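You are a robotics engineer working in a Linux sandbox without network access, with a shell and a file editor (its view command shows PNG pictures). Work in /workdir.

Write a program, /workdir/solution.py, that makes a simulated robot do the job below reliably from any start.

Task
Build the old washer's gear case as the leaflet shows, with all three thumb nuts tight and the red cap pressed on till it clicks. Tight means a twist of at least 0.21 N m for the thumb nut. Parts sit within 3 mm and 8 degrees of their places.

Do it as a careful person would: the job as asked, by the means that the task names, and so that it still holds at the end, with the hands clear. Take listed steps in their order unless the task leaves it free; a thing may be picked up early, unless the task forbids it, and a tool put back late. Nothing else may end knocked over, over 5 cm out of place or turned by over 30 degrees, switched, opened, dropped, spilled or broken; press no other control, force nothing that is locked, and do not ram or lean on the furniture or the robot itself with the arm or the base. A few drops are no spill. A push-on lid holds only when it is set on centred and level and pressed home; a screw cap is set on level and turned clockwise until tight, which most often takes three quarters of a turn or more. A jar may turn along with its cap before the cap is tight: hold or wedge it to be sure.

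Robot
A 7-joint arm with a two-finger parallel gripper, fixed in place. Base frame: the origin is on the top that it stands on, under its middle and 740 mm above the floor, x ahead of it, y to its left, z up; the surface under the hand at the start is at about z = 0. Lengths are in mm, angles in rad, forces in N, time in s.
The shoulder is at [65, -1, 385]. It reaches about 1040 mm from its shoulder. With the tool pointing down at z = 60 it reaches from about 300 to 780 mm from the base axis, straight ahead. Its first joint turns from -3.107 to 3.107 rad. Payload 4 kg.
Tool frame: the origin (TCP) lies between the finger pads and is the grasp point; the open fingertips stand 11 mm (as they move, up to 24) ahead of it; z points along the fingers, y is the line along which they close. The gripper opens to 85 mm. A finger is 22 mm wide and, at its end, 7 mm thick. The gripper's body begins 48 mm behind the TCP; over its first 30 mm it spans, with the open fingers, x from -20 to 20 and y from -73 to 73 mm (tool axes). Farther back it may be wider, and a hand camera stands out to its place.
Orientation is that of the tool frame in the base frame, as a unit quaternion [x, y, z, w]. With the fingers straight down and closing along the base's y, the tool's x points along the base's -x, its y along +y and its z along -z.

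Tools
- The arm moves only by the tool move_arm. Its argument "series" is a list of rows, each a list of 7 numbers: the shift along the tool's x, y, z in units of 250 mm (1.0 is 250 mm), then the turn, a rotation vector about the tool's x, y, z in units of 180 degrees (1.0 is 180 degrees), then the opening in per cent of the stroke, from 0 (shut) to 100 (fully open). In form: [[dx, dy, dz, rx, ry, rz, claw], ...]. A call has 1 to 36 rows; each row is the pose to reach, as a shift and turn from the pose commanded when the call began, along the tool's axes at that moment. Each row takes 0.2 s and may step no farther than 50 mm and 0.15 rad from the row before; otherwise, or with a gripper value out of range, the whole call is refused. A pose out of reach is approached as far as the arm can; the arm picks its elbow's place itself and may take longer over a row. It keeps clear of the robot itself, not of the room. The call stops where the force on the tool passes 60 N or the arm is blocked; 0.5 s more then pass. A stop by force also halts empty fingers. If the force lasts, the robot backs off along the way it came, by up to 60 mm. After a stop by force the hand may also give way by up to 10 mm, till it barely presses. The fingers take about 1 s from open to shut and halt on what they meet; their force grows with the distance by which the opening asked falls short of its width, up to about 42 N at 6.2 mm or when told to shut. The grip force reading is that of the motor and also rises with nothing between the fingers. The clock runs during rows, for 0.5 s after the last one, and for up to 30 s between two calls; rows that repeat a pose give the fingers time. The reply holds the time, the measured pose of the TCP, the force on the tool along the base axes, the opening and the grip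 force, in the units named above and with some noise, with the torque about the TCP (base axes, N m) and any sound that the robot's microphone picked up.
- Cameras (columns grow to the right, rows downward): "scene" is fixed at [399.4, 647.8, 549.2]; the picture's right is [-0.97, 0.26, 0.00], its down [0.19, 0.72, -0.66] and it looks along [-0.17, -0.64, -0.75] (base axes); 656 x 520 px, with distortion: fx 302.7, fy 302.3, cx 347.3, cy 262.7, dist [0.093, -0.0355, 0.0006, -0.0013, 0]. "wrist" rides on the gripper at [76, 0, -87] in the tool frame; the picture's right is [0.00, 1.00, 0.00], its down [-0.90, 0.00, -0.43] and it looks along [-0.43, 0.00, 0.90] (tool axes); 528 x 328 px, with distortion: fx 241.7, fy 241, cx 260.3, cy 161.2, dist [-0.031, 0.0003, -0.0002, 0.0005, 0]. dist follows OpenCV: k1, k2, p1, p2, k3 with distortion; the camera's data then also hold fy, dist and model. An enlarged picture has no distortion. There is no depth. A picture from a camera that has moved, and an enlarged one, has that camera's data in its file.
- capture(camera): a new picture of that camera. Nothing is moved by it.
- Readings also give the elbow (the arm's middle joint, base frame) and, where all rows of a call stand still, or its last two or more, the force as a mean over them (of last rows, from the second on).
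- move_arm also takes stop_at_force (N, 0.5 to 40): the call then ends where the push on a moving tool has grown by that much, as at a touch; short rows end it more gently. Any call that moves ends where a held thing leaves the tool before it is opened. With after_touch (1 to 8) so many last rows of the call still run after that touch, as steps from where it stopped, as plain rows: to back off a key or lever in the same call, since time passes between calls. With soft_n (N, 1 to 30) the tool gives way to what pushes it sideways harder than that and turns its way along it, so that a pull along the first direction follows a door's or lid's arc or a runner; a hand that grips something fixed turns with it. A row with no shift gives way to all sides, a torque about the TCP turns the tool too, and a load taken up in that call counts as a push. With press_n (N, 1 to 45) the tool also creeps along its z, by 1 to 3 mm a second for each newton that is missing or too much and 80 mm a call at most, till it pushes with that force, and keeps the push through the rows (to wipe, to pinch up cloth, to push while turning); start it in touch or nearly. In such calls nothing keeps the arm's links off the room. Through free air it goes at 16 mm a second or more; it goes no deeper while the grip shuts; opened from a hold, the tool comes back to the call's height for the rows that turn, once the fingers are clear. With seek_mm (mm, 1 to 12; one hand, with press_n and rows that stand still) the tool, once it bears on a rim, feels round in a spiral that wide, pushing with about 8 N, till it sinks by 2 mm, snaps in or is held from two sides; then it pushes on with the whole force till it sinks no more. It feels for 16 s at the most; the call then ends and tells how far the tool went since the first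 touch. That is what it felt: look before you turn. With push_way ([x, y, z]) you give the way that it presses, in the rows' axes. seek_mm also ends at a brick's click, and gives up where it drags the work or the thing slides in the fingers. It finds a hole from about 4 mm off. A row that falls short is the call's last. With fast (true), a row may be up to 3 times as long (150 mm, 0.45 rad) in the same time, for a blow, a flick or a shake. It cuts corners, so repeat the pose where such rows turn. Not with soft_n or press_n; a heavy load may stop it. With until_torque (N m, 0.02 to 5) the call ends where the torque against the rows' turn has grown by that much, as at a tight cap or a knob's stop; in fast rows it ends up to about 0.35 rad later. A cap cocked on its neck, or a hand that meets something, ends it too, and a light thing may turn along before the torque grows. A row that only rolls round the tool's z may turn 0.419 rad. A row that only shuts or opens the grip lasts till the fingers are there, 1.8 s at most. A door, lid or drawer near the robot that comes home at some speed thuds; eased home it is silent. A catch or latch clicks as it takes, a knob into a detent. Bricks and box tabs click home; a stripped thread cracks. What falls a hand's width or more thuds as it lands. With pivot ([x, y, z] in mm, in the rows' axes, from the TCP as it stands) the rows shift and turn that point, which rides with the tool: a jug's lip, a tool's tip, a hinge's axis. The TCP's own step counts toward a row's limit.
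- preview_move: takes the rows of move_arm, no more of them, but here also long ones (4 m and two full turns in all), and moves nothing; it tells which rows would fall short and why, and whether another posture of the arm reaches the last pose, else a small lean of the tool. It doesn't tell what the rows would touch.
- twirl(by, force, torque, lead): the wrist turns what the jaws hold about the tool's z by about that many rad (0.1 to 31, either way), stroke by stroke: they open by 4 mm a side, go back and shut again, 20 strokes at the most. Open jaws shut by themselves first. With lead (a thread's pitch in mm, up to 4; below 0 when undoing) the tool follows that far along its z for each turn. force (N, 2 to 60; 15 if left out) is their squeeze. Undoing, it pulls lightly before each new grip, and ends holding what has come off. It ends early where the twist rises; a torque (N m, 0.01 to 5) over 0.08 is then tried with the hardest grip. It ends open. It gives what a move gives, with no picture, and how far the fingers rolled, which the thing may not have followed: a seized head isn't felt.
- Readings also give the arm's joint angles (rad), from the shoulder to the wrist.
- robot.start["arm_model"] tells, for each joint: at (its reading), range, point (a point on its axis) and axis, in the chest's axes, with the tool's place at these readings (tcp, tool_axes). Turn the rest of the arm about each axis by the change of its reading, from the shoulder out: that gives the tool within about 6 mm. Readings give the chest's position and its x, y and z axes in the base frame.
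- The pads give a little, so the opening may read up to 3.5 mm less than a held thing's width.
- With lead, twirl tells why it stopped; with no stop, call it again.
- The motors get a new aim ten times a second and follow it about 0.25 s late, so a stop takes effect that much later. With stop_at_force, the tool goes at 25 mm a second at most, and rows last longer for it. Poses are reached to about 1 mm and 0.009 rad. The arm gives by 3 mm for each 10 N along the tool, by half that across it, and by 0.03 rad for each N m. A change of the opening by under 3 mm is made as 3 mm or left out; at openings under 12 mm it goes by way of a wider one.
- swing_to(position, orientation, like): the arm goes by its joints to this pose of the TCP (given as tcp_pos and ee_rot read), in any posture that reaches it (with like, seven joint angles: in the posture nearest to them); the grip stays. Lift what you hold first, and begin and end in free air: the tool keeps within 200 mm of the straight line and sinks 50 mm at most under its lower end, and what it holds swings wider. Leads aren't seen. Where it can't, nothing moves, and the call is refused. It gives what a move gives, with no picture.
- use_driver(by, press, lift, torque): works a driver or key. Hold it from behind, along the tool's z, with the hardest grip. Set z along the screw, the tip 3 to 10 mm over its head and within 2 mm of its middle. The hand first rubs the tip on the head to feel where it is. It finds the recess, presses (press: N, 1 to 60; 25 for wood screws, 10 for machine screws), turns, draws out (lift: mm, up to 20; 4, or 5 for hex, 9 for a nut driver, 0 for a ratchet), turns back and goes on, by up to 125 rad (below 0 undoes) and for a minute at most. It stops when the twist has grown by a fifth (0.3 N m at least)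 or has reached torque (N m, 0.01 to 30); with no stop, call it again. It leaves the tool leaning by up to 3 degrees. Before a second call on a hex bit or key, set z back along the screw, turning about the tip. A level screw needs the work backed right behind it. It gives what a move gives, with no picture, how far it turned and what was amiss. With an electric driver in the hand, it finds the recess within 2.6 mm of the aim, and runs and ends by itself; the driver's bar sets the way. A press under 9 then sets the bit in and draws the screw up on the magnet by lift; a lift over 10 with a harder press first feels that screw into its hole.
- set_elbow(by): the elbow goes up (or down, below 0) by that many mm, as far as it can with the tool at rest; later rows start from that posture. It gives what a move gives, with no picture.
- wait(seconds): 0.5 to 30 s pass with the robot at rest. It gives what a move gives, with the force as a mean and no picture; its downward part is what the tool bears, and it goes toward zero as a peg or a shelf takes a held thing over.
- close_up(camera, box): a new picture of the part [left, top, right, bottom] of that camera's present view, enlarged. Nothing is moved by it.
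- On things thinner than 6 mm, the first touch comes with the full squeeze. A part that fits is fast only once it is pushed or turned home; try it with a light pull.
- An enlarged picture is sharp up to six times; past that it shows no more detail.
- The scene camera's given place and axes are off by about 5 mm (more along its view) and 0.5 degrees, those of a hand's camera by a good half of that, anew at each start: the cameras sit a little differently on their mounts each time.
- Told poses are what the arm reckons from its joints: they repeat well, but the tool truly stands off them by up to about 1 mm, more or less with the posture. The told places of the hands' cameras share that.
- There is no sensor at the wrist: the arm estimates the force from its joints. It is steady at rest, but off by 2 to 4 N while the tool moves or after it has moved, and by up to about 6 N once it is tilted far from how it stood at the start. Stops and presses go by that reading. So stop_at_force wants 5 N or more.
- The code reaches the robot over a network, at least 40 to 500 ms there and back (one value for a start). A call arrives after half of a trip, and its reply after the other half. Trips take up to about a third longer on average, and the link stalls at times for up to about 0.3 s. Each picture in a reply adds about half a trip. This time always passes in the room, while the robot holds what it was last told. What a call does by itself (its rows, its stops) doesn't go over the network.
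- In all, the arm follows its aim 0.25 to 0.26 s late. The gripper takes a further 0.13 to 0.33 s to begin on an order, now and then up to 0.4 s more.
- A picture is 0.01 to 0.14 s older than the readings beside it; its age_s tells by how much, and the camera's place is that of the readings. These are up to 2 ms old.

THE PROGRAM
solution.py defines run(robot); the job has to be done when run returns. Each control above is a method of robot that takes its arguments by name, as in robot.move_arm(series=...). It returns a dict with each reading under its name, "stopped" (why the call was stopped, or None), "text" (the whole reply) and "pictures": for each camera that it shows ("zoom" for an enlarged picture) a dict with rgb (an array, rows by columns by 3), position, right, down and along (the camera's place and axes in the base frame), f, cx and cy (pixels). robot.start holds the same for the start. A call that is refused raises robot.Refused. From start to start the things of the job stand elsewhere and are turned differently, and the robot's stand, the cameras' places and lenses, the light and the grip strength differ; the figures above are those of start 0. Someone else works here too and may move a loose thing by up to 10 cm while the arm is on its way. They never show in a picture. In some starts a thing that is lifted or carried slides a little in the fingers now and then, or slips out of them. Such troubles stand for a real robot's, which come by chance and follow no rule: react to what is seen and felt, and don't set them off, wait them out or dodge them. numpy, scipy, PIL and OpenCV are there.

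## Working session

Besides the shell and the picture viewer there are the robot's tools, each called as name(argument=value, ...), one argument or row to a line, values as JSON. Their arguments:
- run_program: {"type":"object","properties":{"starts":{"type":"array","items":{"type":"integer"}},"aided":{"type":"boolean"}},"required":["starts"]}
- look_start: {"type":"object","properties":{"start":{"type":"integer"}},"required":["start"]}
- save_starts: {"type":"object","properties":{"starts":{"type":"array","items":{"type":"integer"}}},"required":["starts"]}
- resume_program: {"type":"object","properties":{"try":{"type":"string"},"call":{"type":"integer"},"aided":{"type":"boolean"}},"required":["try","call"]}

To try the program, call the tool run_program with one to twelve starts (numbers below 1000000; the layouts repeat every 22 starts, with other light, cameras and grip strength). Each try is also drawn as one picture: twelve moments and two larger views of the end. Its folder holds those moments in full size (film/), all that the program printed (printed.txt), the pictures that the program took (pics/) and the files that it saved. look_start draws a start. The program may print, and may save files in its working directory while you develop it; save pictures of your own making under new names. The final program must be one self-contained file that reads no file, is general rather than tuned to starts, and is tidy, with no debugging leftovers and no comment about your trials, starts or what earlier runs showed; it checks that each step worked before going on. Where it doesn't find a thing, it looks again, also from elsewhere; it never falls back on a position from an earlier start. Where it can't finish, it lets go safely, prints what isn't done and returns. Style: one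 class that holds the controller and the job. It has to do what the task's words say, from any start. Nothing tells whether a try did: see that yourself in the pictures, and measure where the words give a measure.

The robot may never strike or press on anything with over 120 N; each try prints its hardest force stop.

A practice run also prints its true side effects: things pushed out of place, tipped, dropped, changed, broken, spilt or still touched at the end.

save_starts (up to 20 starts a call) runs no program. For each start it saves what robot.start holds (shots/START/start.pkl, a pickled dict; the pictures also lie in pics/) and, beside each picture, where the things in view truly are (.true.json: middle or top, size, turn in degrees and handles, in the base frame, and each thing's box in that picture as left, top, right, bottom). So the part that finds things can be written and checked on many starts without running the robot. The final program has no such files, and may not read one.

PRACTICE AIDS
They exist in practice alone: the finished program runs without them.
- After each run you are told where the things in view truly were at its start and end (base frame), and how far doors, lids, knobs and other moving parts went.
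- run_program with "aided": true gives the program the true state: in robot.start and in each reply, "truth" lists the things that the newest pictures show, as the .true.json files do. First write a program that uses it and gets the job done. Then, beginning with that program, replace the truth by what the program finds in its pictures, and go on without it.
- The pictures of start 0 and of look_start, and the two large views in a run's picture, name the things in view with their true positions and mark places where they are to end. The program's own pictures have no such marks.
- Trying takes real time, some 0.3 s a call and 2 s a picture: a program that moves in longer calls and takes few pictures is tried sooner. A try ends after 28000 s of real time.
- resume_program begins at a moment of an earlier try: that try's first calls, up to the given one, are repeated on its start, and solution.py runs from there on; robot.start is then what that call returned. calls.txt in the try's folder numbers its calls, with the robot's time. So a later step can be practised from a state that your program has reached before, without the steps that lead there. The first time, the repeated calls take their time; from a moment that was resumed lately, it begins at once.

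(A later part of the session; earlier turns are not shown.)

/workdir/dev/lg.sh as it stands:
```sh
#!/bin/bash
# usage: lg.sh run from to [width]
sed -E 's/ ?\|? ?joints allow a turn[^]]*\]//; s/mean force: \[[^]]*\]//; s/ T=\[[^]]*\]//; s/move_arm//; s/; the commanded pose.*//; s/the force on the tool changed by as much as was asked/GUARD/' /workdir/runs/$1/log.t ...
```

run_program(
  starts=[6603,6604,6600,6601,6602,6606,6607,6608,6609,6610,6612,6614],
)

```text
start 6603: the program ran to its end; ended at 1455 s after 869 calls; force stops 0; side effects: none; picture: runs/029_start6603/film.png
truly, at the start (base frame, mm): thrust bearing middle [478.0, 472.0, 20.0], turned -180.0 degrees; thrust bearing middle [528.0, 472.0, 20.0], turned -180.0 degrees; flanged bush middle [485.0, 415.0, 26.0], turned -180.0 degrees; planet gear middle [215.0, 465.0, 21.0], turned -180.0 degrees; flanged bush middle [540.0, 415.0, 26.0], turned -180.0 degrees; planet gear middle [153.0, 465.0, 21.0], turned -180.0 degrees; flanged bush middle [595.0, 415.0, 26.0], turned -180.0 degrees; planet gear middle [91.0, 465.0, 21.0], turned -180.0 degrees; flanged bush middle [650.0, 415.0, 26.0], turned -180.0 degrees; planet gear middle [29.0, 465.0, 21.0], turned -180.0 degrees; sun gear shaft middle [485.0, 340.0, 51.0], turned -180.0 degrees; ring gear middle [615.0, 298.0, 27.0], turned -180.0 degrees; gear case cover middle [160.0, 303.0, 19.0], turned 180.0 degrees; shaft seal middle [25.0, 270.0, 20.0], turned -180.0 degrees; belt pulley middle [28.0, 345.0, 16.0], turned -180.0 degrees; thumb nut middle [585.0, 472.0, 16.0], turned -180.0 degrees
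truly, at the end (base frame, mm): ring gear middle [351.0, 347.0, 41.0], turned -135.0 degrees; gear case cover middle [351.0, 334.0, 70.0], turned 180.0 degrees; belt pulley middle [351.0, 347.0, 99.0], turned 180.0 degrees; thumb nut middle [412.0, 382.0, 73.0], turned 127.0 degrees; thumb nut middle [289.0, 383.0, 73.0], turned -109.0 degrees; thumb nut middle [350.0, 276.0, 73.0], turned -177.0 degrees; shaft cap middle [351.0, 347.0, 116.0], turned 179.0 degrees; gear case base middle [351.0, 347.0, 45.0], turned 180.0 degrees; green work board middle [350.0, 361.0, 9.0], turned 180.0 degrees; leaflet middle [336.0, 72.0, 133.0], turned 177.0 degrees
bearing: stopped in row 1: the held thing left the tool; the commanded pose is now the measured one
bush: a pose was out of reach
planet: forced drop
nut: forced drop
pulley: forced drop
The gear case is built: the thumb nuts are tight and the cap has clicked.

start 6604: the program ran to its end; ended at 1517 s after 881 calls; force stops 0; side effects: none; picture: runs/029_start6604/film.png
truly, at the start (base frame, mm): thrust bearing middle [478.0, 472.0, 20.0], turned -180.0 degrees; thrust bearing middle [528.0, 472.0, 20.0], turned -180.0 degrees; flanged bush middle [485.0, 415.0, 26.0], turned -180.0 degrees; planet gear middle [215.0, 465.0, 21.0], turned -180.0 degrees; flanged bush middle [540.0, 415.0, 26.0], turned -180.0 degrees; planet gear middle [153.0, 465.0, 21.0], turned -180.0 degrees; flanged bush middle [595.0, 415.0, 26.0], turned -180.0 degrees; planet gear middle [91.0, 465.0, 21.0], turned -180.0 degrees; flanged bush middle [650.0, 415.0, 26.0], turned -180.0 degrees; planet gear middle [29.0, 465.0, 21.0], turned -180.0 degrees; sun gear shaft middle [485.0, 340.0, 51.0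], turned -180.0 degrees; ring gear middle [615.0, 298.0, 27.0], turned -180.0 degrees; gear case cover middle [160.0, 303.0, 19.0], turned 180.0 degrees; shaft seal middle [25.0, 270.0, 20.0], turned -180.0 degrees; belt pulley middle [28.0, 345.0, 16.0], turned -180.0 degrees; thumb nut middle [585.0, 472.0, 16.0], turned -180.0 degrees
truly, at the end (base frame, mm): ring gear middle [352.0, 346.0, 41.0], turned -134.0 degrees; gear case cover middle [352.0, 334.0, 70.0], turned 179.0 degrees; belt pulley middle [352.0, 346.0, 99.0], turned -180.0 degrees; thumb nut middle [414.0, 381.0, 73.0], turned 93.0 degrees; thumb nut middle [291.0, 382.0, 73.0], turned -153.0 degrees; thumb nut middle [351.0, 275.0, 73.0], turned 176.0 degrees; shaft cap middle [352.0, 347.0, 116.0], turned 180.0 degrees; gear case base middle [352.0, 346.0, 45.0], turned 180.0 degrees; green work board middle [351.0, 361.0, 9.0], turned 180.0 degrees; leaflet middle [357.0, 79.0, 133.0], turned 179.0 degrees
bearing: forced drop
bearing: stopped in row 1: the held thing left the tool; the commanded pose is now the measured one
bearing: stopped in row 1: the held thing left the tool; the commanded pose is now the measured one
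bush: forced drop
planet: stopped in row 9: the held thing left the tool; the commanded pose is now the measured one
planet: forced drop
planet: it is no longer where it was
sun: stopped in row 6: the held thing left the tool; the commanded pose is now the measured one
cover: forced drop
cover: the fingers met something beside it
The gear case is built: the thumb nuts are tight and the cap has clicked.

start 6600: the program ran to its end; ended at 786 s after 572 calls; force stops 1, the hardest at 60 N; side effects: none; picture: runs/029_start6600/film.png
truly, at the start (base frame, mm): thrust bearing middle [478.0, 472.0, 20.0], turned -180.0 degrees; thrust bearing middle [528.0, 472.0, 20.0], turned -180.0 degrees; flanged bush middle [485.0, 415.0, 26.0], turned -180.0 degrees; planet gear middle [215.0, 465.0, 21.0], turned -180.0 degrees; flanged bush middle [540.0, 415.0, 26.0], turned -180.0 degrees; planet gear middle [153.0, 465.0, 21.0], turned -180.0 degrees; flanged bush middle [595.0, 415.0, 26.0], turned -180.0 degrees; planet gear middle [91.0, 465.0, 21.0], turned -180.0 degrees; flanged bush middle [650.0, 415.0, 26.0], turned -180.0 degrees; planet gear middle [29.0, 465.0, 21.0], turned -180.0 degrees; sun gear shaft middle [485.0, 340.0, 51.0], turned -180.0 degrees; ring gear middle [615.0, 298.0, 27.0], turned -180.0 degrees; gear case cover middle [160.0, 303.0, 19.0], turned 180.0 degrees; shaft seal middle [25.0, 270.0, 20.0], turned -180.0 degrees; belt pulley middle [28.0, 345.0, 16.0], turned -180.0 degrees; thumb nut middle [585.0, 472.0, 16.0], turned -180.0 degrees
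truly, at the end (base frame, mm): thrust bearing middle [351.0, 346.0, 53.0], turned 135.0 degrees; flanged bush middle [382.0, 346.0, 40.0], turned 128.0 degrees; planet gear middle [382.0, 346.0, 45.0], turned 180.0 degrees; planet gear middle [351.0, 377.0, 45.0], turned -180.0 degrees; flanged bush middle [319.0, 346.0, 40.0], turned -125.0 degrees; planet gear middle [319.0, 346.0, 45.0], turned -180.0 degrees; planet gear middle [351.0, 314.0, 45.0], turned 180.0 degrees; sun gear shaft middle [351.0, 346.0, 75.0], turned -180.0 degrees; ring gear middle [351.0, 346.0, 41.0], turned -134.0 degrees; gear case cover middle [390.0, 434.0, 47.0], turned -93.0 degrees; shaft seal middle [25.0, 270.0, 20.0], turned -180.0 degrees; belt pulley middle [28.0, 345.0, 16.0], turned -180.0 degrees; thumb nut middle [585.0, 472.0, 16.0], turned -180.0 degrees; thumb nut middle [635.0, 472.0, 16.0], turned -180.0 degrees; thumb nut middle [685.0, 472.0, 16.0], turned -180.0 degrees; shaft cap middle [490.0, 265.0, 16.0], turned -180.0 degrees
bearing: forced drop
bearing: stopped in row 1: the held thing left the tool; the commanded pose is now the measured one
bush: forced drop
planet: forced drop
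bearing: stopped in row 1: the held thing left the tool; the commanded pose is now the measured one
bearing: stopped in row 2: the force on the tool passed its limit at 60 N (the readings are from after the stop); the commanded pose is now the measured one
bearing: stopped in row 1: the held thing left the tool; the commanded pose is now the measured one
cover: forced drop
cover: a pose was out of reach
cover: a pose was out of reach
cover: a pose was out of reach
cover: a pose was out of reach
cover: a pose was out of reach
cover: a pose was out of reach
cover: a pose was out of reach
cover: a pose was out of reach
cover: a pose was out of reach
cover: a pose was out of reach
cover: a pose was out of reach
cover: a pose was out of reach
cover: a pose was out of reach
cover: a pose was out of reach
cover: a pose was out of reach
cover: a pose was out of reach
cover: a pose was out of reach
cover: a pose was out of reach
cover: a pose was out of reach
cover: a pose was out of reach
cover: a pose was out of reach
cover: a pose was out of reach
cover: a pose was out of reach
cover: a pose was out of reach
cover: a pose was out of reach
cover: a pose was out of reach
cover: a pose was out of reach
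cover: a pose was out of reach
cover: a pose was out of reach
Not finished: the cover could not be fitted. Still to be fitted: 1 cover, 3 nut, 1 seal, 1 pulley, 1 cap.
While withdrawing: a pose was out of reach
While withdrawing: a pose was out of reach

start 6601: the program ran to its end; ended at 2055 s after 1147 calls; force stops 0; side effects: none; picture: runs/029_start6601/film.png
truly, at the start (base frame, mm): thrust bearing middle [478.0, 472.0, 20.0], turned -180.0 degrees; thrust bearing middle [528.0, 472.0, 20.0], turned -180.0 degrees; flanged bush middle [485.0, 415.0, 26.0], turned -180.0 degrees; planet gear middle [215.0, 465.0, 21.0], turned -180.0 degrees; flanged bush middle [540.0, 415.0, 26.0], turned -180.0 degrees; planet gear middle [153.0, 465.0, 21.0], turned -180.0 degrees; flanged bush middle [595.0, 415.0, 26.0], turned -180.0 degrees; planet gear middle [91.0, 465.0, 21.0], turned -180.0 degrees; flanged bush middle [650.0, 415.0, 26.0], turned -180.0 degrees; planet gear middle [29.0, 465.0, 21.0], turned -180.0 degrees; sun gear shaft middle [485.0, 340.0, 51.0], turned -180.0 degrees; ring gear middle [615.0, 298.0, 27.0], turned -180.0 degrees; gear case cover middle [160.0, 303.0, 19.0], turned 180.0 degrees; shaft seal middle [25.0, 270.0, 20.0], turned -180.0 degrees; belt pulley middle [28.0, 345.0, 16.0], turned -180.0 degrees; thumb nut middle [585.0, 472.0, 16.0], turned -180.0 degrees
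truly, at the end (base frame, mm): ring gear middle [351.0, 346.0, 41.0], turned -135.0 degrees; gear case cover middle [350.0, 334.0, 70.0], turned 180.0 degrees; belt pulley middle [351.0, 346.0, 99.0], turned -180.0 degrees; thumb nut middle [412.0, 381.0, 73.0], turned 175.0 degrees; thumb nut middle [289.0, 382.0, 73.0], turned 106.0 degrees; thumb nut middle [350.0, 275.0, 73.0], turned -179.0 degrees; shaft cap middle [351.0, 346.0, 116.0], turned -180.0 degrees; gear case base middle [351.0, 346.0, 45.0], turned 180.0 degrees; green work board middle [350.0, 360.0, 9.0], turned 180.0 degrees; leaflet middle [378.0, 93.0, 133.0], turned 179.0 degrees
bush: forced drop
bush: stopped in row 5: the held thing left the tool; the commanded pose is now the measured one
bush: the fingers met something beside it
bush: the fingers met something beside it
bush: it had to be drawn to where there is more room
bush: the fingers met something beside it
bush: the fingers met something beside it
bush: it had to be drawn to where there is more room
bush: the fingers met something beside it
bush: the fingers met something beside it
bush: it had to be drawn to where there is more room
bush: the fingers met something beside it
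bush: the fingers met something beside it
bush: it had to be drawn to where there is more room
bush: the fingers met something beside it
bush: the fingers met something beside it
bush: it had to be drawn to where there is more room
bush: the fingers met something beside it
bush: the fingers met something beside it
bush: it had to be drawn to where there is more room
planet: forced drop
sun: stopped in row 4: the held thing left the tool; the commanded pose is now the measured one
bearing: forced drop
bearing: stopped in row 1: the held thing left the tool; the commanded pose is now the measured one
nut: forced drop
nut: a pose was out of reach
The gear case is built: the thumb nuts are tight and the cap has clicked.

start 6602: the program ran to its end; ended at 1438 s after 845 calls; force stops 0; side effects: none; picture: runs/029_start6602/film.png
truly, at the start (base frame, mm): thrust bearing middle [478.0, 472.0, 20.0], turned -180.0 degrees; thrust bearing middle [528.0, 472.0, 20.0], turned -180.0 degrees; flanged bush middle [485.0, 415.0, 26.0], turned -180.0 degrees; planet gear middle [215.0, 465.0, 21.0], turned -180.0 degrees; flanged bush middle [540.0, 415.0, 26.0], turned -180.0 degrees; planet gear middle [153.0, 465.0, 21.0], turned -180.0 degrees; flanged bush middle [595.0, 415.0, 26.0], turned -180.0 degrees; planet gear middle [91.0, 465.0, 21.0], turned -180.0 degrees; flanged bush middle [650.0, 415.0, 26.0], turned -180.0 degrees; planet gear middle [29.0, 465.0, 21.0], turned -180.0 degrees; sun gear shaft middle [485.0, 340.0, 51.0], turned -180.0 degrees; ring gear middle [615.0, 298.0, 27.0], turned -180.0 degrees; gear case cover middle [160.0, 303.0, 19.0], turned 180.0 degrees; shaft seal middle [25.0, 270.0, 20.0], turned -180.0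 degrees; belt pulley middle [28.0, 345.0, 16.0], turned -180.0 degrees; thumb nut middle [585.0, 472.0, 16.0], turned -180.0 degrees
truly, at the end (base frame, mm): ring gear middle [352.0, 347.0, 41.0], turned -135.0 degrees; gear case cover middle [352.0, 334.0, 70.0], turned 179.0 degrees; belt pulley middle [352.0, 346.0, 99.0], turned 180.0 degrees; thumb nut middle [414.0, 381.0, 73.0], turned 85.0 degrees; thumb nut middle [291.0, 382.0, 73.0], turned -166.0 degrees; thumb nut middle [351.0, 275.0, 73.0], turned 175.0 degrees; shaft cap middle [352.0, 346.0, 116.0], turned 179.0 degrees; gear case base middle [352.0, 346.0, 45.0], turned 179.0 degrees; green work board middle [351.0, 361.0, 9.0], turned 180.0 degrees; leaflet middle [380.0, 74.0, 133.0], turned -178.0 degrees
bush: forced drop
bush: a pose was out of reach
planet: forced drop
bearing: stopped in row 1: the held thing left the tool; the commanded pose is now the measured one
ring: forced drop
The gear case is built: the thumb nuts are tight and the cap has clicked.

start 6606: the program ran to its end; ended at 1338 s after 880 calls; force stops 1, the hardest at 60 N; side effects: none; picture: runs/029_start6606/film.png
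truly, at the start (base frame, mm): thrust bearing middle [478.0, 472.0, 20.0], turned -180.0 degrees; thrust bearing middle [528.0, 472.0, 20.0], turned -180.0 degrees; flanged bush middle [485.0, 415.0, 26.0], turned -180.0 degrees; planet gear middle [215.0, 465.0, 21.0], turned -180.0 degrees; flanged bush middle [540.0, 415.0, 26.0], turned -180.0 degrees; planet gear middle [153.0, 465.0, 21.0], turned -180.0 degrees; flanged bush middle [595.0, 415.0, 26.0], turned -180.0 degrees; planet gear middle [91.0, 465.0, 21.0], turned -180.0 degrees; flanged bush middle [650.0, 415.0, 26.0], turned -180.0 degrees; planet gear middle [29.0, 465.0, 21.0], turned -180.0 degrees; sun gear shaft middle [485.0, 340.0, 51.0], turned -180.0 degrees; ring gear middle [615.0, 298.0, 27.0], turned -180.0 degrees; gear case cover middle [160.0, 303.0, 19.0], turned 180.0 degrees; shaft seal middle [25.0, 270.0, 20.0], turned -180.0 degrees; belt pulley middle [28.0, 345.0, 16.0], turned -180.0 degrees; thumb nut middle [585.0, 472.0, 16.0], turned -180.0 degrees
truly, at the end (base frame, mm): ring gear middle [351.0, 347.0, 41.0], turned -135.0 degrees; gear case cover middle [351.0, 334.0, 70.0], turned 180.0 degrees; belt pulley middle [351.0, 346.0, 99.0], turned -180.0 degrees; thumb nut middle [412.0, 381.0, 73.0], turned -90.0 degrees; thumb nut middle [289.0, 382.0, 73.0], turned 40.0 degrees; thumb nut middle [350.0, 275.0, 73.0], turned -178.0 degrees; shaft cap middle [351.0, 346.0, 116.0], turned 179.0 degrees; gear case base middle [351.0, 346.0, 45.0], turned 180.0 degrees; green work board middle [350.0, 360.0, 9.0], turned 180.0 degrees; leaflet middle [432.0, 62.0, 133.0], turned -173.0 degrees
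bearing: stopped in row 1: the held thing left the tool; the commanded pose is now the measured one
bearing: forced drop
bearing: stopped in row 1: the force on the tool passed its limit at 60 N (the readings are from after the stop); the commanded pose is now the measured one
nut: forced drop
nut: forced drop
nut: a pose was out of reach
The gear case is built: the thumb nuts are tight and the cap has clicked.

start 6607: the program ran to its end; ended at 1373 s after 926 calls; force stops 1, the hardest at 60 N; side effects: none; picture: runs/029_start6607/film.png
truly, at the start (base frame, mm): thrust bearing middle [478.0, 472.0, 20.0], turned -180.0 degrees; thrust bearing middle [528.0, 472.0, 20.0], turned -180.0 degrees; flanged bush middle [485.0, 415.0, 26.0], turned -180.0 degrees; planet gear middle [215.0, 465.0, 21.0], turned -180.0 degrees; flanged bush middle [540.0, 415.0, 26.0], turned -180.0 degrees; planet gear middle [153.0, 465.0, 21.0], turned -180.0 degrees; flanged bush middle [595.0, 415.0, 26.0], turned -180.0 degrees; planet gear middle [91.0, 465.0, 21.0], turned -180.0 degrees; flanged bush middle [650.0, 415.0, 26.0], turned -180.0 degrees; planet gear middle [29.0, 465.0, 21.0], turned -180.0 degrees; sun gear shaft middle [485.0, 340.0, 51.0], turned -180.0 degrees; ring gear middle [615.0, 298.0, 27.0], turned -180.0 degrees; gear case cover middle [160.0, 303.0, 19.0], turned 180.0 degrees; shaft seal middle [25.0, 270.0, 20.0], turned -180.0 degrees; belt pulley middle [28.0, 345.0, 16.0], turned -180.0 degrees; thumb nut middle [585.0, 472.0, 16.0], turned -180.0 degrees
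truly, at the end (base frame, mm): ring gear middle [351.0, 346.0, 41.0], turned -135.0 degrees; gear case cover middle [351.0, 334.0, 70.0], turned 180.0 degrees; belt pulley middle [351.0, 346.0, 99.0], turned -180.0 degrees; thumb nut middle [413.0, 382.0, 73.0], turned -129.0 degrees; thumb nut middle [290.0, 382.0, 73.0], turned -101.0 degrees; thumb nut middle [351.0, 276.0, 73.0], turned -177.0 degrees; shaft cap middle [351.0, 346.0, 116.0], turned 172.0 degrees; gear case base middle [351.0, 347.0, 45.0], turned 180.0 degrees; green work board middle [350.0, 361.0, 9.0], turned 180.0 degrees; leaflet middle [395.0, 82.0, 133.0], turned -177.0 degrees
bush: forced drop
planet: forced drop
bearing: stopped in row 1: the held thing left the tool; the commanded pose is now the measured one
nut: forced drop
seal: stopped in row 4: the force on the tool passed its limit at 60 N (the readings are from after the stop); the commanded pose is now the measured one
cap: forced drop
The gear case is built: the thumb nuts are tight and the cap has clicked.

start 6608: the program ran to its end; ended at 5210 s after 1891 calls; force stops 0; side effects: none; picture: runs/029_start6608/film.png
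truly, at the start (base frame, mm): thrust bearing middle [478.0, 472.0, 20.0], turned -180.0 degrees; thrust bearing middle [528.0, 472.0, 20.0], turned -180.0 degrees; flanged bush middle [485.0, 415.0, 26.0], turned -180.0 degrees; planet gear middle [215.0, 465.0, 21.0], turned -180.0 degrees; flanged bush middle [540.0, 415.0, 26.0], turned -180.0 degrees; planet gear middle [153.0, 465.0, 21.0], turned -180.0 degrees; flanged bush middle [595.0, 415.0, 26.0], turned -180.0 degrees; planet gear middle [91.0, 465.0, 21.0], turned -180.0 degrees; flanged bush middle [650.0, 415.0, 26.0], turned -180.0 degrees; planet gear middle [29.0, 465.0, 21.0], turned -180.0 degrees; sun gear shaft middle [485.0, 340.0, 51.0], turned -180.0 degrees; ring gear middle [615.0, 298.0, 27.0], turned -180.0 degrees; gear case cover middle [160.0, 303.0, 19.0], turned 180.0 degrees; shaft seal middle [25.0, 270.0, 20.0], turned -180.0 degrees; belt pulley middle [28.0, 345.0, 16.0], turned -180.0 degrees; thumb nut middle [585.0, 472.0, 16.0], turned -180.0 degrees
truly, at the end (base frame, mm): thrust bearing middle [351.0, 346.0, 27.0], turned 180.0 degrees; thrust bearing middle [528.0, 472.0, 20.0], turned 180.0 degrees; planet gear middle [382.0, 345.0, 45.0], turned -177.0 degrees; planet gear middle [288.0, 380.0, 38.0], turned -167.0 degrees; planet gear middle [351.0, 378.0, 45.0], turned -104.0 degrees; flanged bush middle [351.0, 314.0, 40.0], turned 180.0 degrees; planet gear middle [319.0, 345.0, 45.0], turned 177.0 degrees; sun gear shaft middle [485.0, 340.0, 51.0], turned 180.0 degrees; ring gear middle [615.0, 298.0, 27.0], turned 180.0 degrees; gear case cover middle [160.0, 303.0, 19.0], turned 180.0 degrees; shaft seal middle [25.0, 270.0, 20.0], turned 180.0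 degrees; belt pulley middle [28.0, 345.0, 16.0], turned 180.0 degrees; thumb nut middle [585.0, 472.0, 16.0], turned 180.0 degrees; thumb nut middle [635.0, 472.0, 16.0], turned 180.0 degrees; thumb nut middle [685.0, 472.0, 16.0], turned 180.0 degrees; shaft cap middle [490.0, 265.0, 16.0], turned 180.0 degrees
bearing: stopped in row 1: the held thing left the tool; the commanded pose is now the measured one
planet: forced drop
planet: forced drop
planet: the fingers closed on nothing
planet: the fingers closed on nothing
planet: it had to be drawn to where there is more room
planet: the fingers closed on nothing
planet: the fingers closed on nothing
planet: it was not found
planet: it had to be drawn to where there is more room
planet: the fingers closed on nothing
planet: the fingers closed on nothing
planet: it had to be drawn to where there is more room
planet: the fingers closed on nothing
planet: the fingers closed on nothing
planet: it had to be drawn to where there is more room
planet: the fingers closed on nothing
planet: it was not found
planet: it is no longer where it was
planet: forced drop
planet: a pose was out of reach
planet: the fingers closed on nothing
planet: it had to be drawn to where there is more room
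planet: the fingers closed on nothing
planet: the fingers closed on nothing
planet: it had to be drawn to where there is more room
planet: the fingers closed on nothing
planet: the fingers closed on nothing
planet: it had to be drawn to where there is more room
planet: the fingers closed on nothing
planet: the fingers closed on nothing
planet: it had to be drawn to where there is more room
planet: the fingers closed on nothing
planet: the fingers closed on nothing
planet: it had to be drawn to where there is more room
planet: a pose was out of reach
planet: the fingers closed on nothing
planet: it had to be drawn to where there is more room
planet: the fingers closed on nothing
planet: the fingers closed on nothing
planet: it had to be drawn to where there is more room
planet: the fingers closed on nothing
planet: a pose was out of reach
planet: it had to be drawn to where there is more room
planet: the fingers closed on nothing
planet: the fingers closed on nothing
planet: it had to be drawn to where there is more room
planet: the fingers closed on nothing
planet: the fingers closed on nothing
planet: it had to be drawn to where there is more room
Not finished: the planet could not be fitted. Still to be fitted: 1 bearing, 1 planet, 1 sun, 1 ring, 1 cover, 3 nut, 1 seal, 1 pulley, 1 cap.

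start 6609: the program ran to its end; ended at 1431 s after 949 calls; force stops 0; side effects: none; picture: runs/029_start6609/film.png
truly, at the start (base frame, mm): thrust bearing middle [478.0, 472.0, 20.0], turned -180.0 degrees; thrust bearing middle [528.0, 472.0, 20.0], turned -180.0 degrees; flanged bush middle [485.0, 415.0, 26.0], turned -180.0 degrees; planet gear middle [215.0, 465.0, 21.0], turned -180.0 degrees; flanged bush middle [540.0, 415.0, 26.0], turned -180.0 degrees; planet gear middle [153.0, 465.0, 21.0], turned -180.0 degrees; flanged bush middle [595.0, 415.0, 26.0], turned -180.0 degrees; planet gear middle [91.0, 465.0, 21.0], turned -180.0 degrees; flanged bush middle [650.0, 415.0, 26.0], turned -180.0 degrees; planet gear middle [29.0, 465.0, 21.0], turned -180.0 degrees; sun gear shaft middle [485.0, 340.0, 51.0], turned -180.0 degrees; ring gear middle [615.0, 298.0, 27.0], turned -180.0 degrees; gear case cover middle [160.0, 303.0, 19.0], turned 180.0 degrees; shaft seal middle [25.0, 270.0, 20.0], turned -180.0 degrees; belt pulley middle [28.0, 345.0, 16.0], turned -180.0 degrees; thumb nut middle [585.0, 472.0, 16.0], turned -180.0 degrees
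truly, at the end (base frame, mm): sun gear shaft middle [351.0, 347.0, 75.0], turned -180.0 degrees; ring gear middle [351.0, 347.0, 41.0], turned -134.0 degrees; gear case cover middle [351.0, 335.0, 70.0], turned 180.0 degrees; belt pulley middle [351.0, 347.0, 99.0], turned -180.0 degrees; thumb nut middle [412.0, 381.0, 73.0], turned 178.0 degrees; thumb nut middle [290.0, 382.0, 73.0], turned -161.0 degrees; thumb nut middle [350.0, 275.0, 73.0], turned 174.0 degrees; shaft cap middle [811.0, -226.0, 11.0], turned 69.0 degrees; gear case base middle [351.0, 346.0, 45.0], turned 180.0 degrees; green work board middle [350.0, 361.0, 9.0], turned 180.0 degrees; leaflet middle [354.0, 75.0, 133.0], turned 176.0 degrees
bearing: forced drop
bush: forced drop
bearing: stopped in row 1: the held thing left the tool; the commanded pose is now the measured one
cover: forced drop
seal: stopped in row 1: the held thing left the tool; the commanded pose is now the measured one
cap: forced drop
cap: it was not found
cap: it was not found
cap: it was not found
Not finished: a cap was not found. Still to be fitted: 1 cap.

start 6610: the program ran to its end; ended at 1369 s after 879 calls; force stops 0; side effects: none; picture: runs/029_start6610/film.png
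truly, at the start (base frame, mm): thrust bearing middle [478.0, 472.0, 20.0], turned -180.0 degrees; thrust bearing middle [528.0, 472.0, 20.0], turned -180.0 degrees; flanged bush middle [485.0, 415.0, 26.0], turned -180.0 degrees; planet gear middle [215.0, 465.0, 21.0], turned -180.0 degrees; flanged bush middle [540.0, 415.0, 26.0], turned -180.0 degrees; planet gear middle [153.0, 465.0, 21.0], turned -180.0 degrees; flanged bush middle [595.0, 415.0, 26.0], turned -180.0 degrees; planet gear middle [91.0, 465.0, 21.0], turned -180.0 degrees; flanged bush middle [650.0, 415.0, 26.0], turned -180.0 degrees; planet gear middle [29.0, 465.0, 21.0], turned -180.0 degrees; sun gear shaft middle [485.0, 340.0, 51.0], turned -180.0 degrees; ring gear middle [615.0, 298.0, 27.0], turned -180.0 degrees; gear case cover middle [160.0, 303.0, 19.0], turned 180.0 degrees; shaft seal middle [25.0, 270.0, 20.0], turned -180.0 degrees; belt pulley middle [28.0, 345.0, 16.0], turned -180.0 degrees; thumb nut middle [585.0, 472.0, 16.0], turned -180.0 degrees
truly, at the end (base frame, mm): ring gear middle [351.0, 346.0, 41.0], turned 172.0 degrees; gear case cover middle [351.0, 334.0, 70.0], turned -180.0 degrees; belt pulley middle [351.0, 346.0, 99.0], turned 180.0 degrees; thumb nut middle [413.0, 382.0, 73.0], turned 170.0 degrees; thumb nut middle [290.0, 382.0, 73.0], turned -163.0 degrees; thumb nut middle [351.0, 275.0, 73.0], turned 175.0 degrees; shaft cap middle [351.0, 346.0, 116.0], turned 179.0 degrees; gear case base middle [351.0, 346.0, 45.0], turned 180.0 degrees; green work board middle [350.0, 361.0, 9.0], turned 180.0 degrees; leaflet middle [376.0, 62.0, 133.0], turned 171.0 degrees
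bearing: stopped in row 1: the held thing left the tool; the commanded pose is now the measured one
bush: forced drop
planet: forced drop
ring: forced drop
ring: the place is out of reach
ring: the place is out of reach
ring: it had to be drawn to where there is more room
nut: a pose was out of reach
The gear case is built: the thumb nuts are tight and the cap has clicked.

start 6612: the program ran to its end; ended at 860 s after 569 calls; force stops 0; side effects: none; picture: runs/029_start6612/film.png
truly, at the start (base frame, mm): thrust bearing middle [478.0, 472.0, 20.0], turned -180.0 degrees; thrust bearing middle [528.0, 472.0, 20.0], turned -180.0 degrees; flanged bush middle [485.0, 415.0, 26.0], turned -180.0 degrees; planet gear middle [215.0, 465.0, 21.0], turned -180.0 degrees; flanged bush middle [540.0, 415.0, 26.0], turned -180.0 degrees; planet gear middle [153.0, 465.0, 21.0], turned -180.0 degrees; flanged bush middle [595.0, 415.0, 26.0], turned -180.0 degrees; planet gear middle [91.0, 465.0, 21.0], turned -180.0 degrees; flanged bush middle [650.0, 415.0, 26.0], turned -180.0 degrees; planet gear middle [29.0, 465.0, 21.0], turned -180.0 degrees; sun gear shaft middle [485.0, 340.0, 51.0], turned -180.0 degrees; ring gear middle [615.0, 298.0, 27.0], turned -180.0 degrees; gear case cover middle [160.0, 303.0, 19.0], turned 180.0 degrees; shaft seal middle [25.0, 270.0, 20.0], turned -180.0 degrees; belt pulley middle [28.0, 345.0, 16.0], turned -180.0 degrees; thumb nut middle [585.0, 472.0, 16.0], turned -180.0 degrees
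truly, at the end (base frame, mm): thrust bearing middle [351.0, 346.0, 53.0], turned -98.0 degrees; flanged bush middle [319.0, 346.0, 40.0], turned -144.0 degrees; planet gear middle [319.0, 346.0, 45.0], turned 180.0 degrees; planet gear middle [351.0, 314.0, 45.0], turned 180.0 degrees; flanged bush middle [382.0, 346.0, 40.0], turned 98.0 degrees; planet gear middle [383.0, 346.0, 45.0], turned 179.0 degrees; sun gear shaft middle [351.0, 346.0, 75.0], turned 179.0 degrees; ring gear middle [351.0, 346.0, 41.0], turned -135.0 degrees; gear case cover middle [360.0, 429.0, 61.0], turned -132.0 degrees; shaft seal middle [25.0, 270.0, 20.0], turned -180.0 degrees; belt pulley middle [28.0, 345.0, 16.0], turned -180.0 degrees; thumb nut middle [585.0, 472.0, 16.0], turned -180.0 degrees; thumb nut middle [635.0, 472.0, 16.0], turned -180.0 degrees; thumb nut middle [685.0, 472.0, 16.0], turned -180.0 degrees; shaft cap middle [490.0, 265.0, 16.0], turned -180.0 degrees; gear case base middle [351.0, 346.0, 45.0], turned -180.0 degrees
bush: stopped in row 9: the held thing left the tool; the commanded pose is now the measured one
bush: stopped in row 5: the held thing left the tool; the commanded pose is now the measured one
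bearing: forced drop
cover: stopped in row 7: the held thing left the tool; the commanded pose is now the measured one
cover: a pose was out of reach
cover: a pose was out of reach
cover: a pose was out of reach
cover: a pose was out of reach
cover: a pose was out of reach
cover: a pose was out of reach
cover: a pose was out of reach
cover: a pose was out of reach
cover: a pose was out of reach
cover: a pose was out of reach
cover: a pose was out of reach
cover: a pose was out of reach
cover: a pose was out of reach
cover: a pose was out of reach
cover: a pose was out of reach
cover: a pose was out of reach
cover: a pose was out of reach
cover: a pose was out of reach
cover: a pose was out of reach
cover: a pose was out of reach
cover: a pose was out of reach
cover: a pose was out of reach
cover: a pose was out of reach
cover: a pose was out of reach
cover: a pose was out of reach
cover: a pose was out of reach
cover: a pose was out of reach
cover: a pose was out of reach
cover: a pose was out of reach
Not finished: the cover could not be fitted. Still to be fitted: 1 cover, 3 nut, 1 seal, 1 pulley, 1 cap.
While withdrawing: a pose was out of reach
While withdrawing: a pose was out of reach

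start 6614: the program ran to its end; ended at 1753 s after 991 calls; force stops 0; side effects: none; picture: runs/029_start6614/film.png
truly, at the start (base frame, mm): thrust bearing middle [478.0, 472.0, 20.0], turned -180.0 degrees; thrust bearing middle [528.0, 472.0, 20.0], turned -180.0 degrees; flanged bush middle [485.0, 415.0, 26.0], turned -180.0 degrees; planet gear middle [215.0, 465.0, 21.0], turned -180.0 degrees; flanged bush middle [540.0, 415.0, 26.0], turned -180.0 degrees; planet gear middle [153.0, 465.0, 21.0], turned -180.0 degrees; flanged bush middle [595.0, 415.0, 26.0], turned -180.0 degrees; planet gear middle [91.0, 465.0, 21.0], turned -180.0 degrees; flanged bush middle [650.0, 415.0, 26.0], turned -180.0 degrees; planet gear middle [29.0, 465.0, 21.0], turned -180.0 degrees; sun gear shaft middle [485.0, 340.0, 51.0], turned -180.0 degrees; ring gear middle [615.0, 298.0, 27.0], turned -180.0 degrees; gear case cover middle [160.0, 303.0, 19.0], turned 180.0 degrees; shaft seal middle [25.0, 270.0, 20.0], turned -180.0 degrees; belt pulley middle [28.0, 345.0, 16.0], turned -180.0 degrees; thumb nut middle [585.0, 472.0, 16.0], turned -180.0 degrees
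truly, at the end (base frame, mm): ring gear middle [351.0, 347.0, 41.0], turned -136.0 degrees; gear case cover middle [352.0, 335.0, 70.0], turned 179.0 degrees; belt pulley middle [352.0, 347.0, 99.0], turned 180.0 degrees; thumb nut middle [413.0, 382.0, 73.0], turned 100.0 degrees; thumb nut middle [290.0, 383.0, 73.0], turned -154.0 degrees; thumb nut middle [351.0, 276.0, 73.0], turned 173.0 degrees; shaft cap middle [351.0, 347.0, 116.0], turned 62.0 degrees; gear case base middle [351.0, 347.0, 45.0], turned 180.0 degrees; green work board middle [350.0, 361.0, 9.0], turned 180.0 degrees; leaflet middle [341.0, 69.0, 133.0], turned -178.0 degrees
bearing: stopped in row 1: the held thing left the tool; the commanded pose is now the measured one
planet: forced drop
bearing: stopped in row 1: the held thing left the tool; the commanded pose is now the measured one
nut: a pose was out of reach
seal: stopped in row 1: the held thing left the tool; the commanded pose is now the measured one
pulley: forced drop
cap: forced drop
cap: it is no longer where it was
cap: the fingers closed on nothing
cap: stopped in row 2: the held thing left the tool; the commanded pose is now the measured one
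cap: it was not found
cap: the fingers closed on nothing
cap: stopped in row 3: the held thing left the tool; the commanded pose is now the measured one
cap: it had to be drawn to where there is more room
The gear case is built: the thumb nuts are tight and the cap has clicked.
```

```bash
cd /workdir; for r in 029_start6600 029_start6612; do n=$(grep '== install 13' runs/$r/log.txt | awk '{print $7}'); echo $r $n; dev/lg.sh $r $((n+3)) $((n+32)) 330 | grep -v 'take_stock'; done
```

```text
029_start6600 388
#391 t=588 r=3 [3] travel<pick  p=[160.3, 314.9, 79.6] F=[0.6, 1.1, 0.5] gap=48.0 gf=0.0 j7=0.69 stops so far: 1, the hardest at 60 N
#392 t=590 r=3 [8] pick<_pick {'stop_at_force': 10} p=[160.2, 314.1, 39.8] F=[1.1, 0.8, 1.5] gap=48.0 gf=0.1 j7=0.69 stops so far: 1, the hardest at 60 N
#393 t=592 r=14 [1] grip<pick  p=[160.2, 314.6, 39.9] F=[2.0, 1.7, 1.0] gap=38.0 gf=31.7 j7=0.69 stops so far: 1, the hardest at 60 N
  -> pick None
#394 t=593 r=4 [2] withdraw<_pick  p=[160.1, 314.0, 96.6] F=[0.2, 0.9, -1.7] gap=38.0 gf=32.0 j7=0.70 stops so far: 1, the hardest at 60 N
#395 t=595 r=3 [5] travel<_pick  p=[247.6, 328.7, 167.6] F=[1.6, -0.7, -0.4] gap=38.0 gf=32.0 j7=0.79 stops so far: 1, the hardest at 60 N
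#396 t=596 r=5 [1] grip<_pick  p=[246.7, 328.3, 167.6] F=[1.2, -0.8, 1.3] gap=52.5 gf=0.0 j7=0.79 stops so far: 1, the hardest at 60 N
DD cover [247.0, 328.0, 168.0] 0
#397 t=597 r=1 [1] _pick<install  p=[246.5, 327.7, 197.6] F=[3.0, 1.4, 1.7] gap=52.5 gf=0.0 j7=0.75 stops so far: 1, the hardest at 60 N
#398 t=598 r=2 [5] travel<overview  p=[246.0, 348.6, 292.3] F=[1.7, 0.0, 0.8] gap=85.2 gf=0.2 j7=0.65 stops so far: 1, the hardest at 60 N
  -> fallen 399 [247.0, 328.0, 8.0] cover 235,324,31 0.45 ax[-0.33, -0.21, 0.92]
  -> fallen 399 [350.0, 345.0, 33.0] 
  -> fallen 399 [350.0, 345.0, 66.0] 
#400 t=630 r=36 [7] travel<locate  p=[232.5, 321.5, 112.8] F=[2.6, 1.9, 1.9] gap=56.5 gf=0.1 j7=0.74 stops so far: 1, the hardest at 60 N
   fit recognise cover [235.99, 324.11, 31.42] axis [-0.327, -0.218] head 39.8 score 0.64 tint [0.99, 0.45] d=[0.6, 0.1, 0.3]
  -> locate cover 235,324,31 0.45 ax[-0.33, -0.21, 0.92] => cover 236,324,31 0.49 ax[-0.33, -0.22, 0.92]
  -> search None
#402 t=637 r=7 [3] travel<locate  p=[232.4, 321.6, 115.9] F=[3.2, 2.7, 1.8] gap=56.5 gf=0.0 j7=0.74 stops so far: 1, the hardest at 60 N
   fit recognise cover [235.97, 323.87, 31.1] axis [-0.327, -0.218] head 39.8 score 0.64 tint [0.98, 0.46] d=[-0.0, -0.1, -0.1]
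  -> locate cover 236,324,31 0.49 ax[-0.33, -0.22, 0.92] => cover 236,324,31 0.50 ax[-0.32, -0.22, 0.92]
#404 t=644 r=9 [11] travel<pick  p=[225.8, 317.5, 121.1] F=[3.4, 1.7, 0.0] gap=48.5 gf=0.0 j7=0.21 stops so far: 1, the hardest at 60 N
#405 t=647 r=4 [12] pick<_pick {'stop_at_force': 10} p=[225.6, 317.9, 62.4] F=[2.1, 0.5, 1.5] gap=48.5 gf=0.1 j7=0.01 stops so far: 1, the hardest at 60 N
#406 t=649 r=16 [1] grip<pick  p=[225.5, 317.5, 62.2] F=[2.3, 0.7, 1.4] gap=37.5 gf=31.5 j7=0.01 stops so far: 1, the hardest at 60 N
  -> pick None
#407 t=656 r=33 [22] travel<sight  p=[321.4, 339.2, 178.6] F=[1.9, 0.2, -0.2] gap=37.5 gf=31.8 j7=3.06 out of reach, approached as far as the arm can: row 19 (row 19: joint 6, 7 at its end (1 is at the shoulder); short by 3.0 mm and 0.052 rad) | stops so far: 1, the hardest at 60 N
  !! sight: Setback a pose was out of reach
  !! put_on: Setback a pose was out of reach
#408 t=657 r=1 [1] grip<regroup  p=[321.6, 339.2, 178.9] F=[2.0, 0.1, -0.2] gap=37.5 gf=32.0 j7=3.06 stops so far: 1, the hardest at 60 N
#409 t=658 r=3 [5] untwist<regroup  p=[319.0, 338.6, 312.7] F=[2.5, 0.7, -0.9] gap=37.5 gf=31.9 j7=3.06 out of reach, approached as far as the arm can: row 4 (row 4: joint 6, 7 at its end (1 is at the shoulder); short by 13.0 mm and 0.0 rad) | stops so far: 1, the hardest at 60 N
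#410 t=659 r=2 [3] untwist<regroup  p=[319.5, 342.0, 313.8] F=[2.5, 1.4, -0.8] gap=37.5 gf=31.7 j7=3.06 out of reach, approached as far as the arm can: row 1 (row 1: joint 6, 7 at its end (1 is at the shoulder); short by 31.0 mm and 0.0 rad) | stops so far: 1, the hardest at 60 N
REFUSED swing_to it found no way there; nothing moved {'position': [360.0, 422.0, 361.0], 'like': [1.203, 0.41, -0.129, 1.674, 0.058, 1.063, 1.794], 'orientation': [0.7071067811865477, 0.7071067811865475, 4.3297802811774664e-17, 4.329780281177467e-17]}
  -> untwist None
#411 t=660 r=2 [8] travel<sight  p=[319.5, 342.1, 313.9] F=[2.1, 1.0, -0.9] gap=37.5 gf=31.9 j7=3.06 out of reach, approached as far as the arm can: row 2 (row 2: joint 6, 7 at its end (1 is at the shoulder); short by 8.0 mm and 0.122 rad) | stops so far: 1, the hardest at 60 N
  !! sight: Setback a pose was out of reach
  !! put_on: Setback a pose was out of reach
#412 t=661 r=1 [1] grip<regroup  p=[319.5, 342.0, 314.0] F=[2.3, 0.9, -1.0] gap=37.5 gf=32.1 j7=3.06 stops so far: 1, the hardest at 60 N
#413 t=662 r=1 [2] untwist<regroup  p=[316.9, 341.8, 327.1] F=[1.7, 0.7, -2.1] gap=37.5 gf=32.2 j7=3.06 out of reach, approached as far as the arm can: row 1 (row 1: joint 6, 7 at its end (1 is at the shoulder); short by 11.0 mm and 0.0 rad) | stops so far: 1, the hardest at 60 N
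#414 t=663 r=1 [3] untwist<regroup  p=[318.2, 344.7, 327.4] F=[2.0, 1.2, -1.3] gap=37.5 gf=31.7 j7=3.06 out of reach, approached as far as the arm can: row 1 (row 1: joint 6, 7 at its end (1 is at the shoulder); short by 29.0 mm and 0.0 rad) | stops so far: 1, the hardest at 60 N
REFUSED swing_to it found no way there; nothing moved {'position': [360.0, 422.0, 361.0], 'like': [1.203, 0.41, -0.129, 1.674, 0.058, 1.063, 1.794], 'orientation': [0.7071067811865477, 0.7071067811865475, 4.3297802811774664e-17, 4.329780281177467e-17]}
  -> untwist None
#415 t=664 r=2 [8] travel<sight  p=[317.5, 344.0, 326.9] F=[2.2, 1.4, -1.0] gap=37.5 gf=31.7 j7=3.05 out of reach, approached as far as the arm can: row 2 (row 2: joint 6, 7 at its end (1 is at the shoulder); short by 9.0 mm and 0.105 rad) | stops so far: 1, the hardest at 60 N
  !! sight: Setback a pose was out of reach
  !! put_on: Setback a pose was out of reach
#416 t=664 r=2 [1] grip<regroup  p=[317.5, 344.0, 326.9] F=[2.2, 1.4, -1.0] gap=37.5 gf=32.0 j7=3.05 stops so far: 1, the hardest at 60 N
#417 t=665 r=3 [1] untwist<regroup  p=[315.9, 344.0, 338.8] F=[0.8, 0.1, -1.1] gap=37.5 gf=31.6 j7=3.06 out of reach, approached as far as the arm can: row 1 (row 1: joint 6, 7 at its end (1 is at the shoulder); short by 23.0 mm and 0.0 rad) | stops so far: 1, the hardest at 60 N
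#418 t=666 r=1 [3] untwist<regroup  p=[316.4, 347.0, 339.2] F=[0.8, 0.2, -0.4] gap=37.5 gf=31.5 j7=3.06 out of reach, approached as far as the arm can: row 1 (row 1: joint 6, 7 at its end (1 is at the shoulder); short by 28.0 mm and 0.0 rad) | stops so far: 1, the hardest at 60 N
REFUSED swing_to it found no way there; nothing moved {'position': [360.0, 422.0, 361.0], 'like': [1.203, 0.41, -0.129, 1.674, 0.058, 1.063, 1.794], 'orientation': [0.7071067811865477, 0.7071067811865475, 4.3297802811774664e-17, 4.329780281177467e-17]}
  -> untwist None
#419 t=667 r=3 [9] travel<sight  p=[316.6, 346.9, 339.4] F=[0.8, 0.7, -0.3] gap=37.5 gf=32.0 j7=3.06 out of reach, approached as far as the arm can: row 2 (row 2: joint 6, 7 at its end (1 is at the shoulder); short by 9.0 mm and 0.122 rad) | stops so far: 1, the hardest at 60 N
  !! sight: Setback a pose was out of reach
  !! put_on: Setback a pose was out of reach
#420 t=668 r=2 [1] grip<regroup  p=[316.5, 346.9, 339.2] F=[0.7, 0.6, -0.2] gap=37.5 gf=31.9 j7=3.06 stops so far: 1, the hardest at 60 N
029_start6612 380
#383 t=636 r=3 [3] travel<pick  p=[160.5, 315.2, 79.4] F=[3.1, 2.3, 0.0] gap=48.0 gf=0.0 j7=0.86 
#384 t=638 r=3 [8] pick<_pick {'stop_at_force': 10} p=[160.1, 315.1, 40.6] F=[2.0, -0.4, 1.6] gap=48.0 gf=0.1 j7=0.88 
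#385 t=640 r=7 [1] grip<pick  p=[160.1, 315.5, 40.5] F=[1.8, -0.9, 1.4] gap=38.0 gf=37.8 j7=0.88 
  -> pick None
#386 t=642 r=10 [10] travel<sight  p=[280.1, 334.3, 167.6] F=[1.4, 1.5, 1.4] gap=0.0 gf=11.0 j7=0.98 stopped in row 7: the held thing left the tool
  !! sight: Setback stopped in row 7: the held thing left the tool
  !! put_on: Setback stopped in row 7: the held thing left the tool
#387 t=642 r=1 [1] grip<regroup  p=[280.3, 334.3, 167.6] F=[1.6, 0.5, 0.8] gap=0.0 gf=27.9 j7=0.98 
#388 t=644 r=2 [5] travel<overview  p=[279.9, 354.5, 293.0] F=[1.2, 0.0, 0.2] gap=85.2 gf=0.1 j7=0.79 
  -> fallen 389 [280.0, 334.0, 8.0] cover 241,332,31 0.39 ax[-0.37, -0.15, 0.92]
  -> fallen 389 [352.0, 345.0, 33.0] 
  -> fallen 389 [352.0, 345.0, 66.0] cover 341,374,101 0.15 ax[0.07, 0.53, 0.85]
#390 t=676 r=37 [7] travel<locate  p=[236.8, 330.2, 113.4] F=[2.4, 1.4, 0.8] gap=56.4 gf=0.0 j7=0.96 
   fit recognise cover [239.61, 333.63, 32.41] axis [-0.367, -0.143] head 29.5 score 0.46 tint [0.99, 0.5] d=[-1.2, 1.5, 1.1]
  -> locate cover 241,332,31 0.39 ax[-0.37, -0.15, 0.92] => cover 240,334,33 0.51 ax[-0.4, -0.14, 0.91]
  -> search None
#392 t=682 r=8 [3] travel<locate  p=[235.9, 332.5, 119.3] F=[3.4, -0.6, 1.3] gap=56.4 gf=0.0 j7=0.95 
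   fit recognise cover [239.83, 333.65, 32.74] axis [-0.396, -0.136] head 30.3 score 0.68 tint [0.99, 0.47] d=[-0.2, -0.0, -0.1]
  -> locate cover 240,334,33 0.51 ax[-0.4, -0.14, 0.91] => cover 240,334,33 0.52 ax[-0.4, -0.13, 0.91]
#394 t=688 r=7 [3] travel<pick  p=[235.9, 332.5, 120.3] F=[3.7, 0.2, 0.8] gap=48.4 gf=0.1 j7=0.95 
#395 t=691 r=3 [11] travel<pick  p=[227.3, 328.6, 120.9] F=[2.3, 0.1, 1.6] gap=48.4 gf=0.0 j7=0.09 
#396 t=693 r=2 [5] travel<pick  p=[227.6, 328.3, 155.5] F=[2.2, 2.2, -1.9] gap=48.4 gf=0.2 j7=0.02 
#397 t=697 r=6 [19] pick<_pick {'stop_at_force': 10} p=[227.0, 329.2, 63.2] F=[1.3, 1.8, -0.9] gap=48.4 gf=0.0 j7=-0.27 
#398 t=699 r=16 [1] grip<pick  p=[226.7, 329.3, 63.2] F=[1.1, 1.9, -0.9] gap=37.6 gf=37.3 j7=-0.27 
  -> pick None
#399 t=703 r=24 [8] travel<sight  p=[227.6, 328.8, 169.3] F=[0.8, 0.1, -2.3] gap=37.6 gf=37.3 j7=1.46 
#400 t=706 r=4 set_elbow[0] raise_elbow<travel {'by': 82.92051984963223} p=[227.5, 328.9, 169.5] F=[2.2, 0.5, -1.8] gap=37.6 gf=36.7 j7=2.13 
#401 t=707 r=2 [4] travel<sight  p=[251.7, 331.9, 169.5] F=[1.0, 0.8, -1.5] gap=37.6 gf=37.3 j7=2.43 
#402 t=709 r=5 [8] travel<sight  p=[301.5, 338.6, 169.8] F=[2.2, -0.9, 0.3] gap=37.6 gf=36.3 j7=2.97 
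#403 t=710 r=2 set_elbow[0] raise_elbow<travel {'by': 77.79913847633668} p=[301.1, 338.8, 170.2] F=[2.2, -1.3, 1.2] gap=37.6 gf=36.8 j7=3.03 out of reach, approached as far as the arm can: row 1
#404 t=713 r=4 [4] travel<sight  p=[323.6, 341.6, 169.6] F=[2.2, -1.0, -0.6] gap=37.6 gf=37.2 j7=3.06 out of reach, approached as far as the arm can: row 4 (row 4: joint 6, 7 at its end (1 is at the shoulder); short by 3.0 mm and 0.052 rad)
  !! sight: Setback a pose was out of reach
  !! put_on: Setback a pose was out of reach
#405 t=714 r=2 [1] grip<regroup  p=[323.6, 341.7, 169.7] F=[2.2, -1.2, -0.6] gap=37.6 gf=36.6 j7=3.06 
#406 t=715 r=2 [5] untwist<regroup  p=[321.7, 341.6, 294.1] F=[1.2, 0.6, -2.4] gap=37.6 gf=37.2 j7=3.06 out of reach, approached as far as the arm can: row 4 (row 4: joint 6, 7 at its end (1 is at the shoulder); short by 29.0 mm and 0.0 rad)
#407 t=716 r=2 [3] untwist<regroup  p=[322.1, 345.2, 296.0] F=[1.1, 0.5, -0.2] gap=37.6 gf=36.9 j7=3.06 out of reach, approached as far as the arm can: row 1 (row 1: joint 6, 7 at its end (1 is at the shoulder); short by 34.0 mm and 0.0 rad)
REFUSED swing_to it found no way there; nothing moved {'position': [352.0, 430.0, 361.0], 'like': [0.728, 0.784, 1.41, 1.471, -0.771, 1.529, -2.482], 'orientation': [0.7071067811865477, 0.7071067811865475, 4.3297802811774664e-17, 4.329780281177467e-17]}
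  -> untwist None
#408 t=718 r=2 [8] travel<sight  p=[320.9, 344.3, 295.8] F=[1.2, 1.2, -0.5] gap=37.6 gf=36.7 j7=3.06 out of reach, approached as far as the arm can: row 2 (row 2: joint 6, 7 at its end (1 is at the shoulder); short by 8.0 mm and 0.122 rad)
  !! sight: Setback a pose was out of reach
  !! put_on: Setback a pose was out of reach
#409 t=718 r=2 [1] grip<regroup  p=[321.0, 344.4, 296.1] F=[1.0, 1.3, -0.5] gap=37.6 gf=36.3 j7=3.06 
#410 t=719 r=2 [2] untwist<regroup  p=[319.2, 344.5, 317.6] F=[2.0, 0.4, -1.3] gap=37.6 gf=37.1 j7=3.06 out of reach, approached as far as the arm can: row 1 (row 1: joint 6, 7 at its end (1 is at the shoulder); short by 11.0 mm and 0.0 rad)
#411 t=720 r=2 [3] untwist<regroup  p=[319.7, 347.6, 318.9] F=[0.7, -0.1, -0.4] gap=37.6 gf=36.7 j7=3.06 out of reach, approached as far as the arm can: row 1 (row 1: joint 6, 7 at its end (1 is at the shoulder); short by 30.0 mm and 0.0 rad)
REFUSED swing_to it found no way there; nothing moved {'position': [352.0, 430.0, 361.0], 'like': [0.728, 0.784, 1.41, 1.471, -0.771, 1.529, -2.482], 'orientation': [0.7071067811865477, 0.7071067811865475, 4.3297802811774664e-17, 4.329780281177467e-17]}
  -> untwist None
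#412 t=721 r=2 [8] travel<sight  p=[319.6, 347.5, 318.8] F=[0.7, -0.1, -0.4] gap=37.6 gf=36.9 j7=3.06 out of reach, approached as far as the arm can: row 2 (row 2: joint 6, 7 at its end (1 is at the shoulder); short by 9.0 mm and 0.122 rad)
  !! sight: Setback a pose was out of reach
  !! put_on: Setback a pose was out of reach
```

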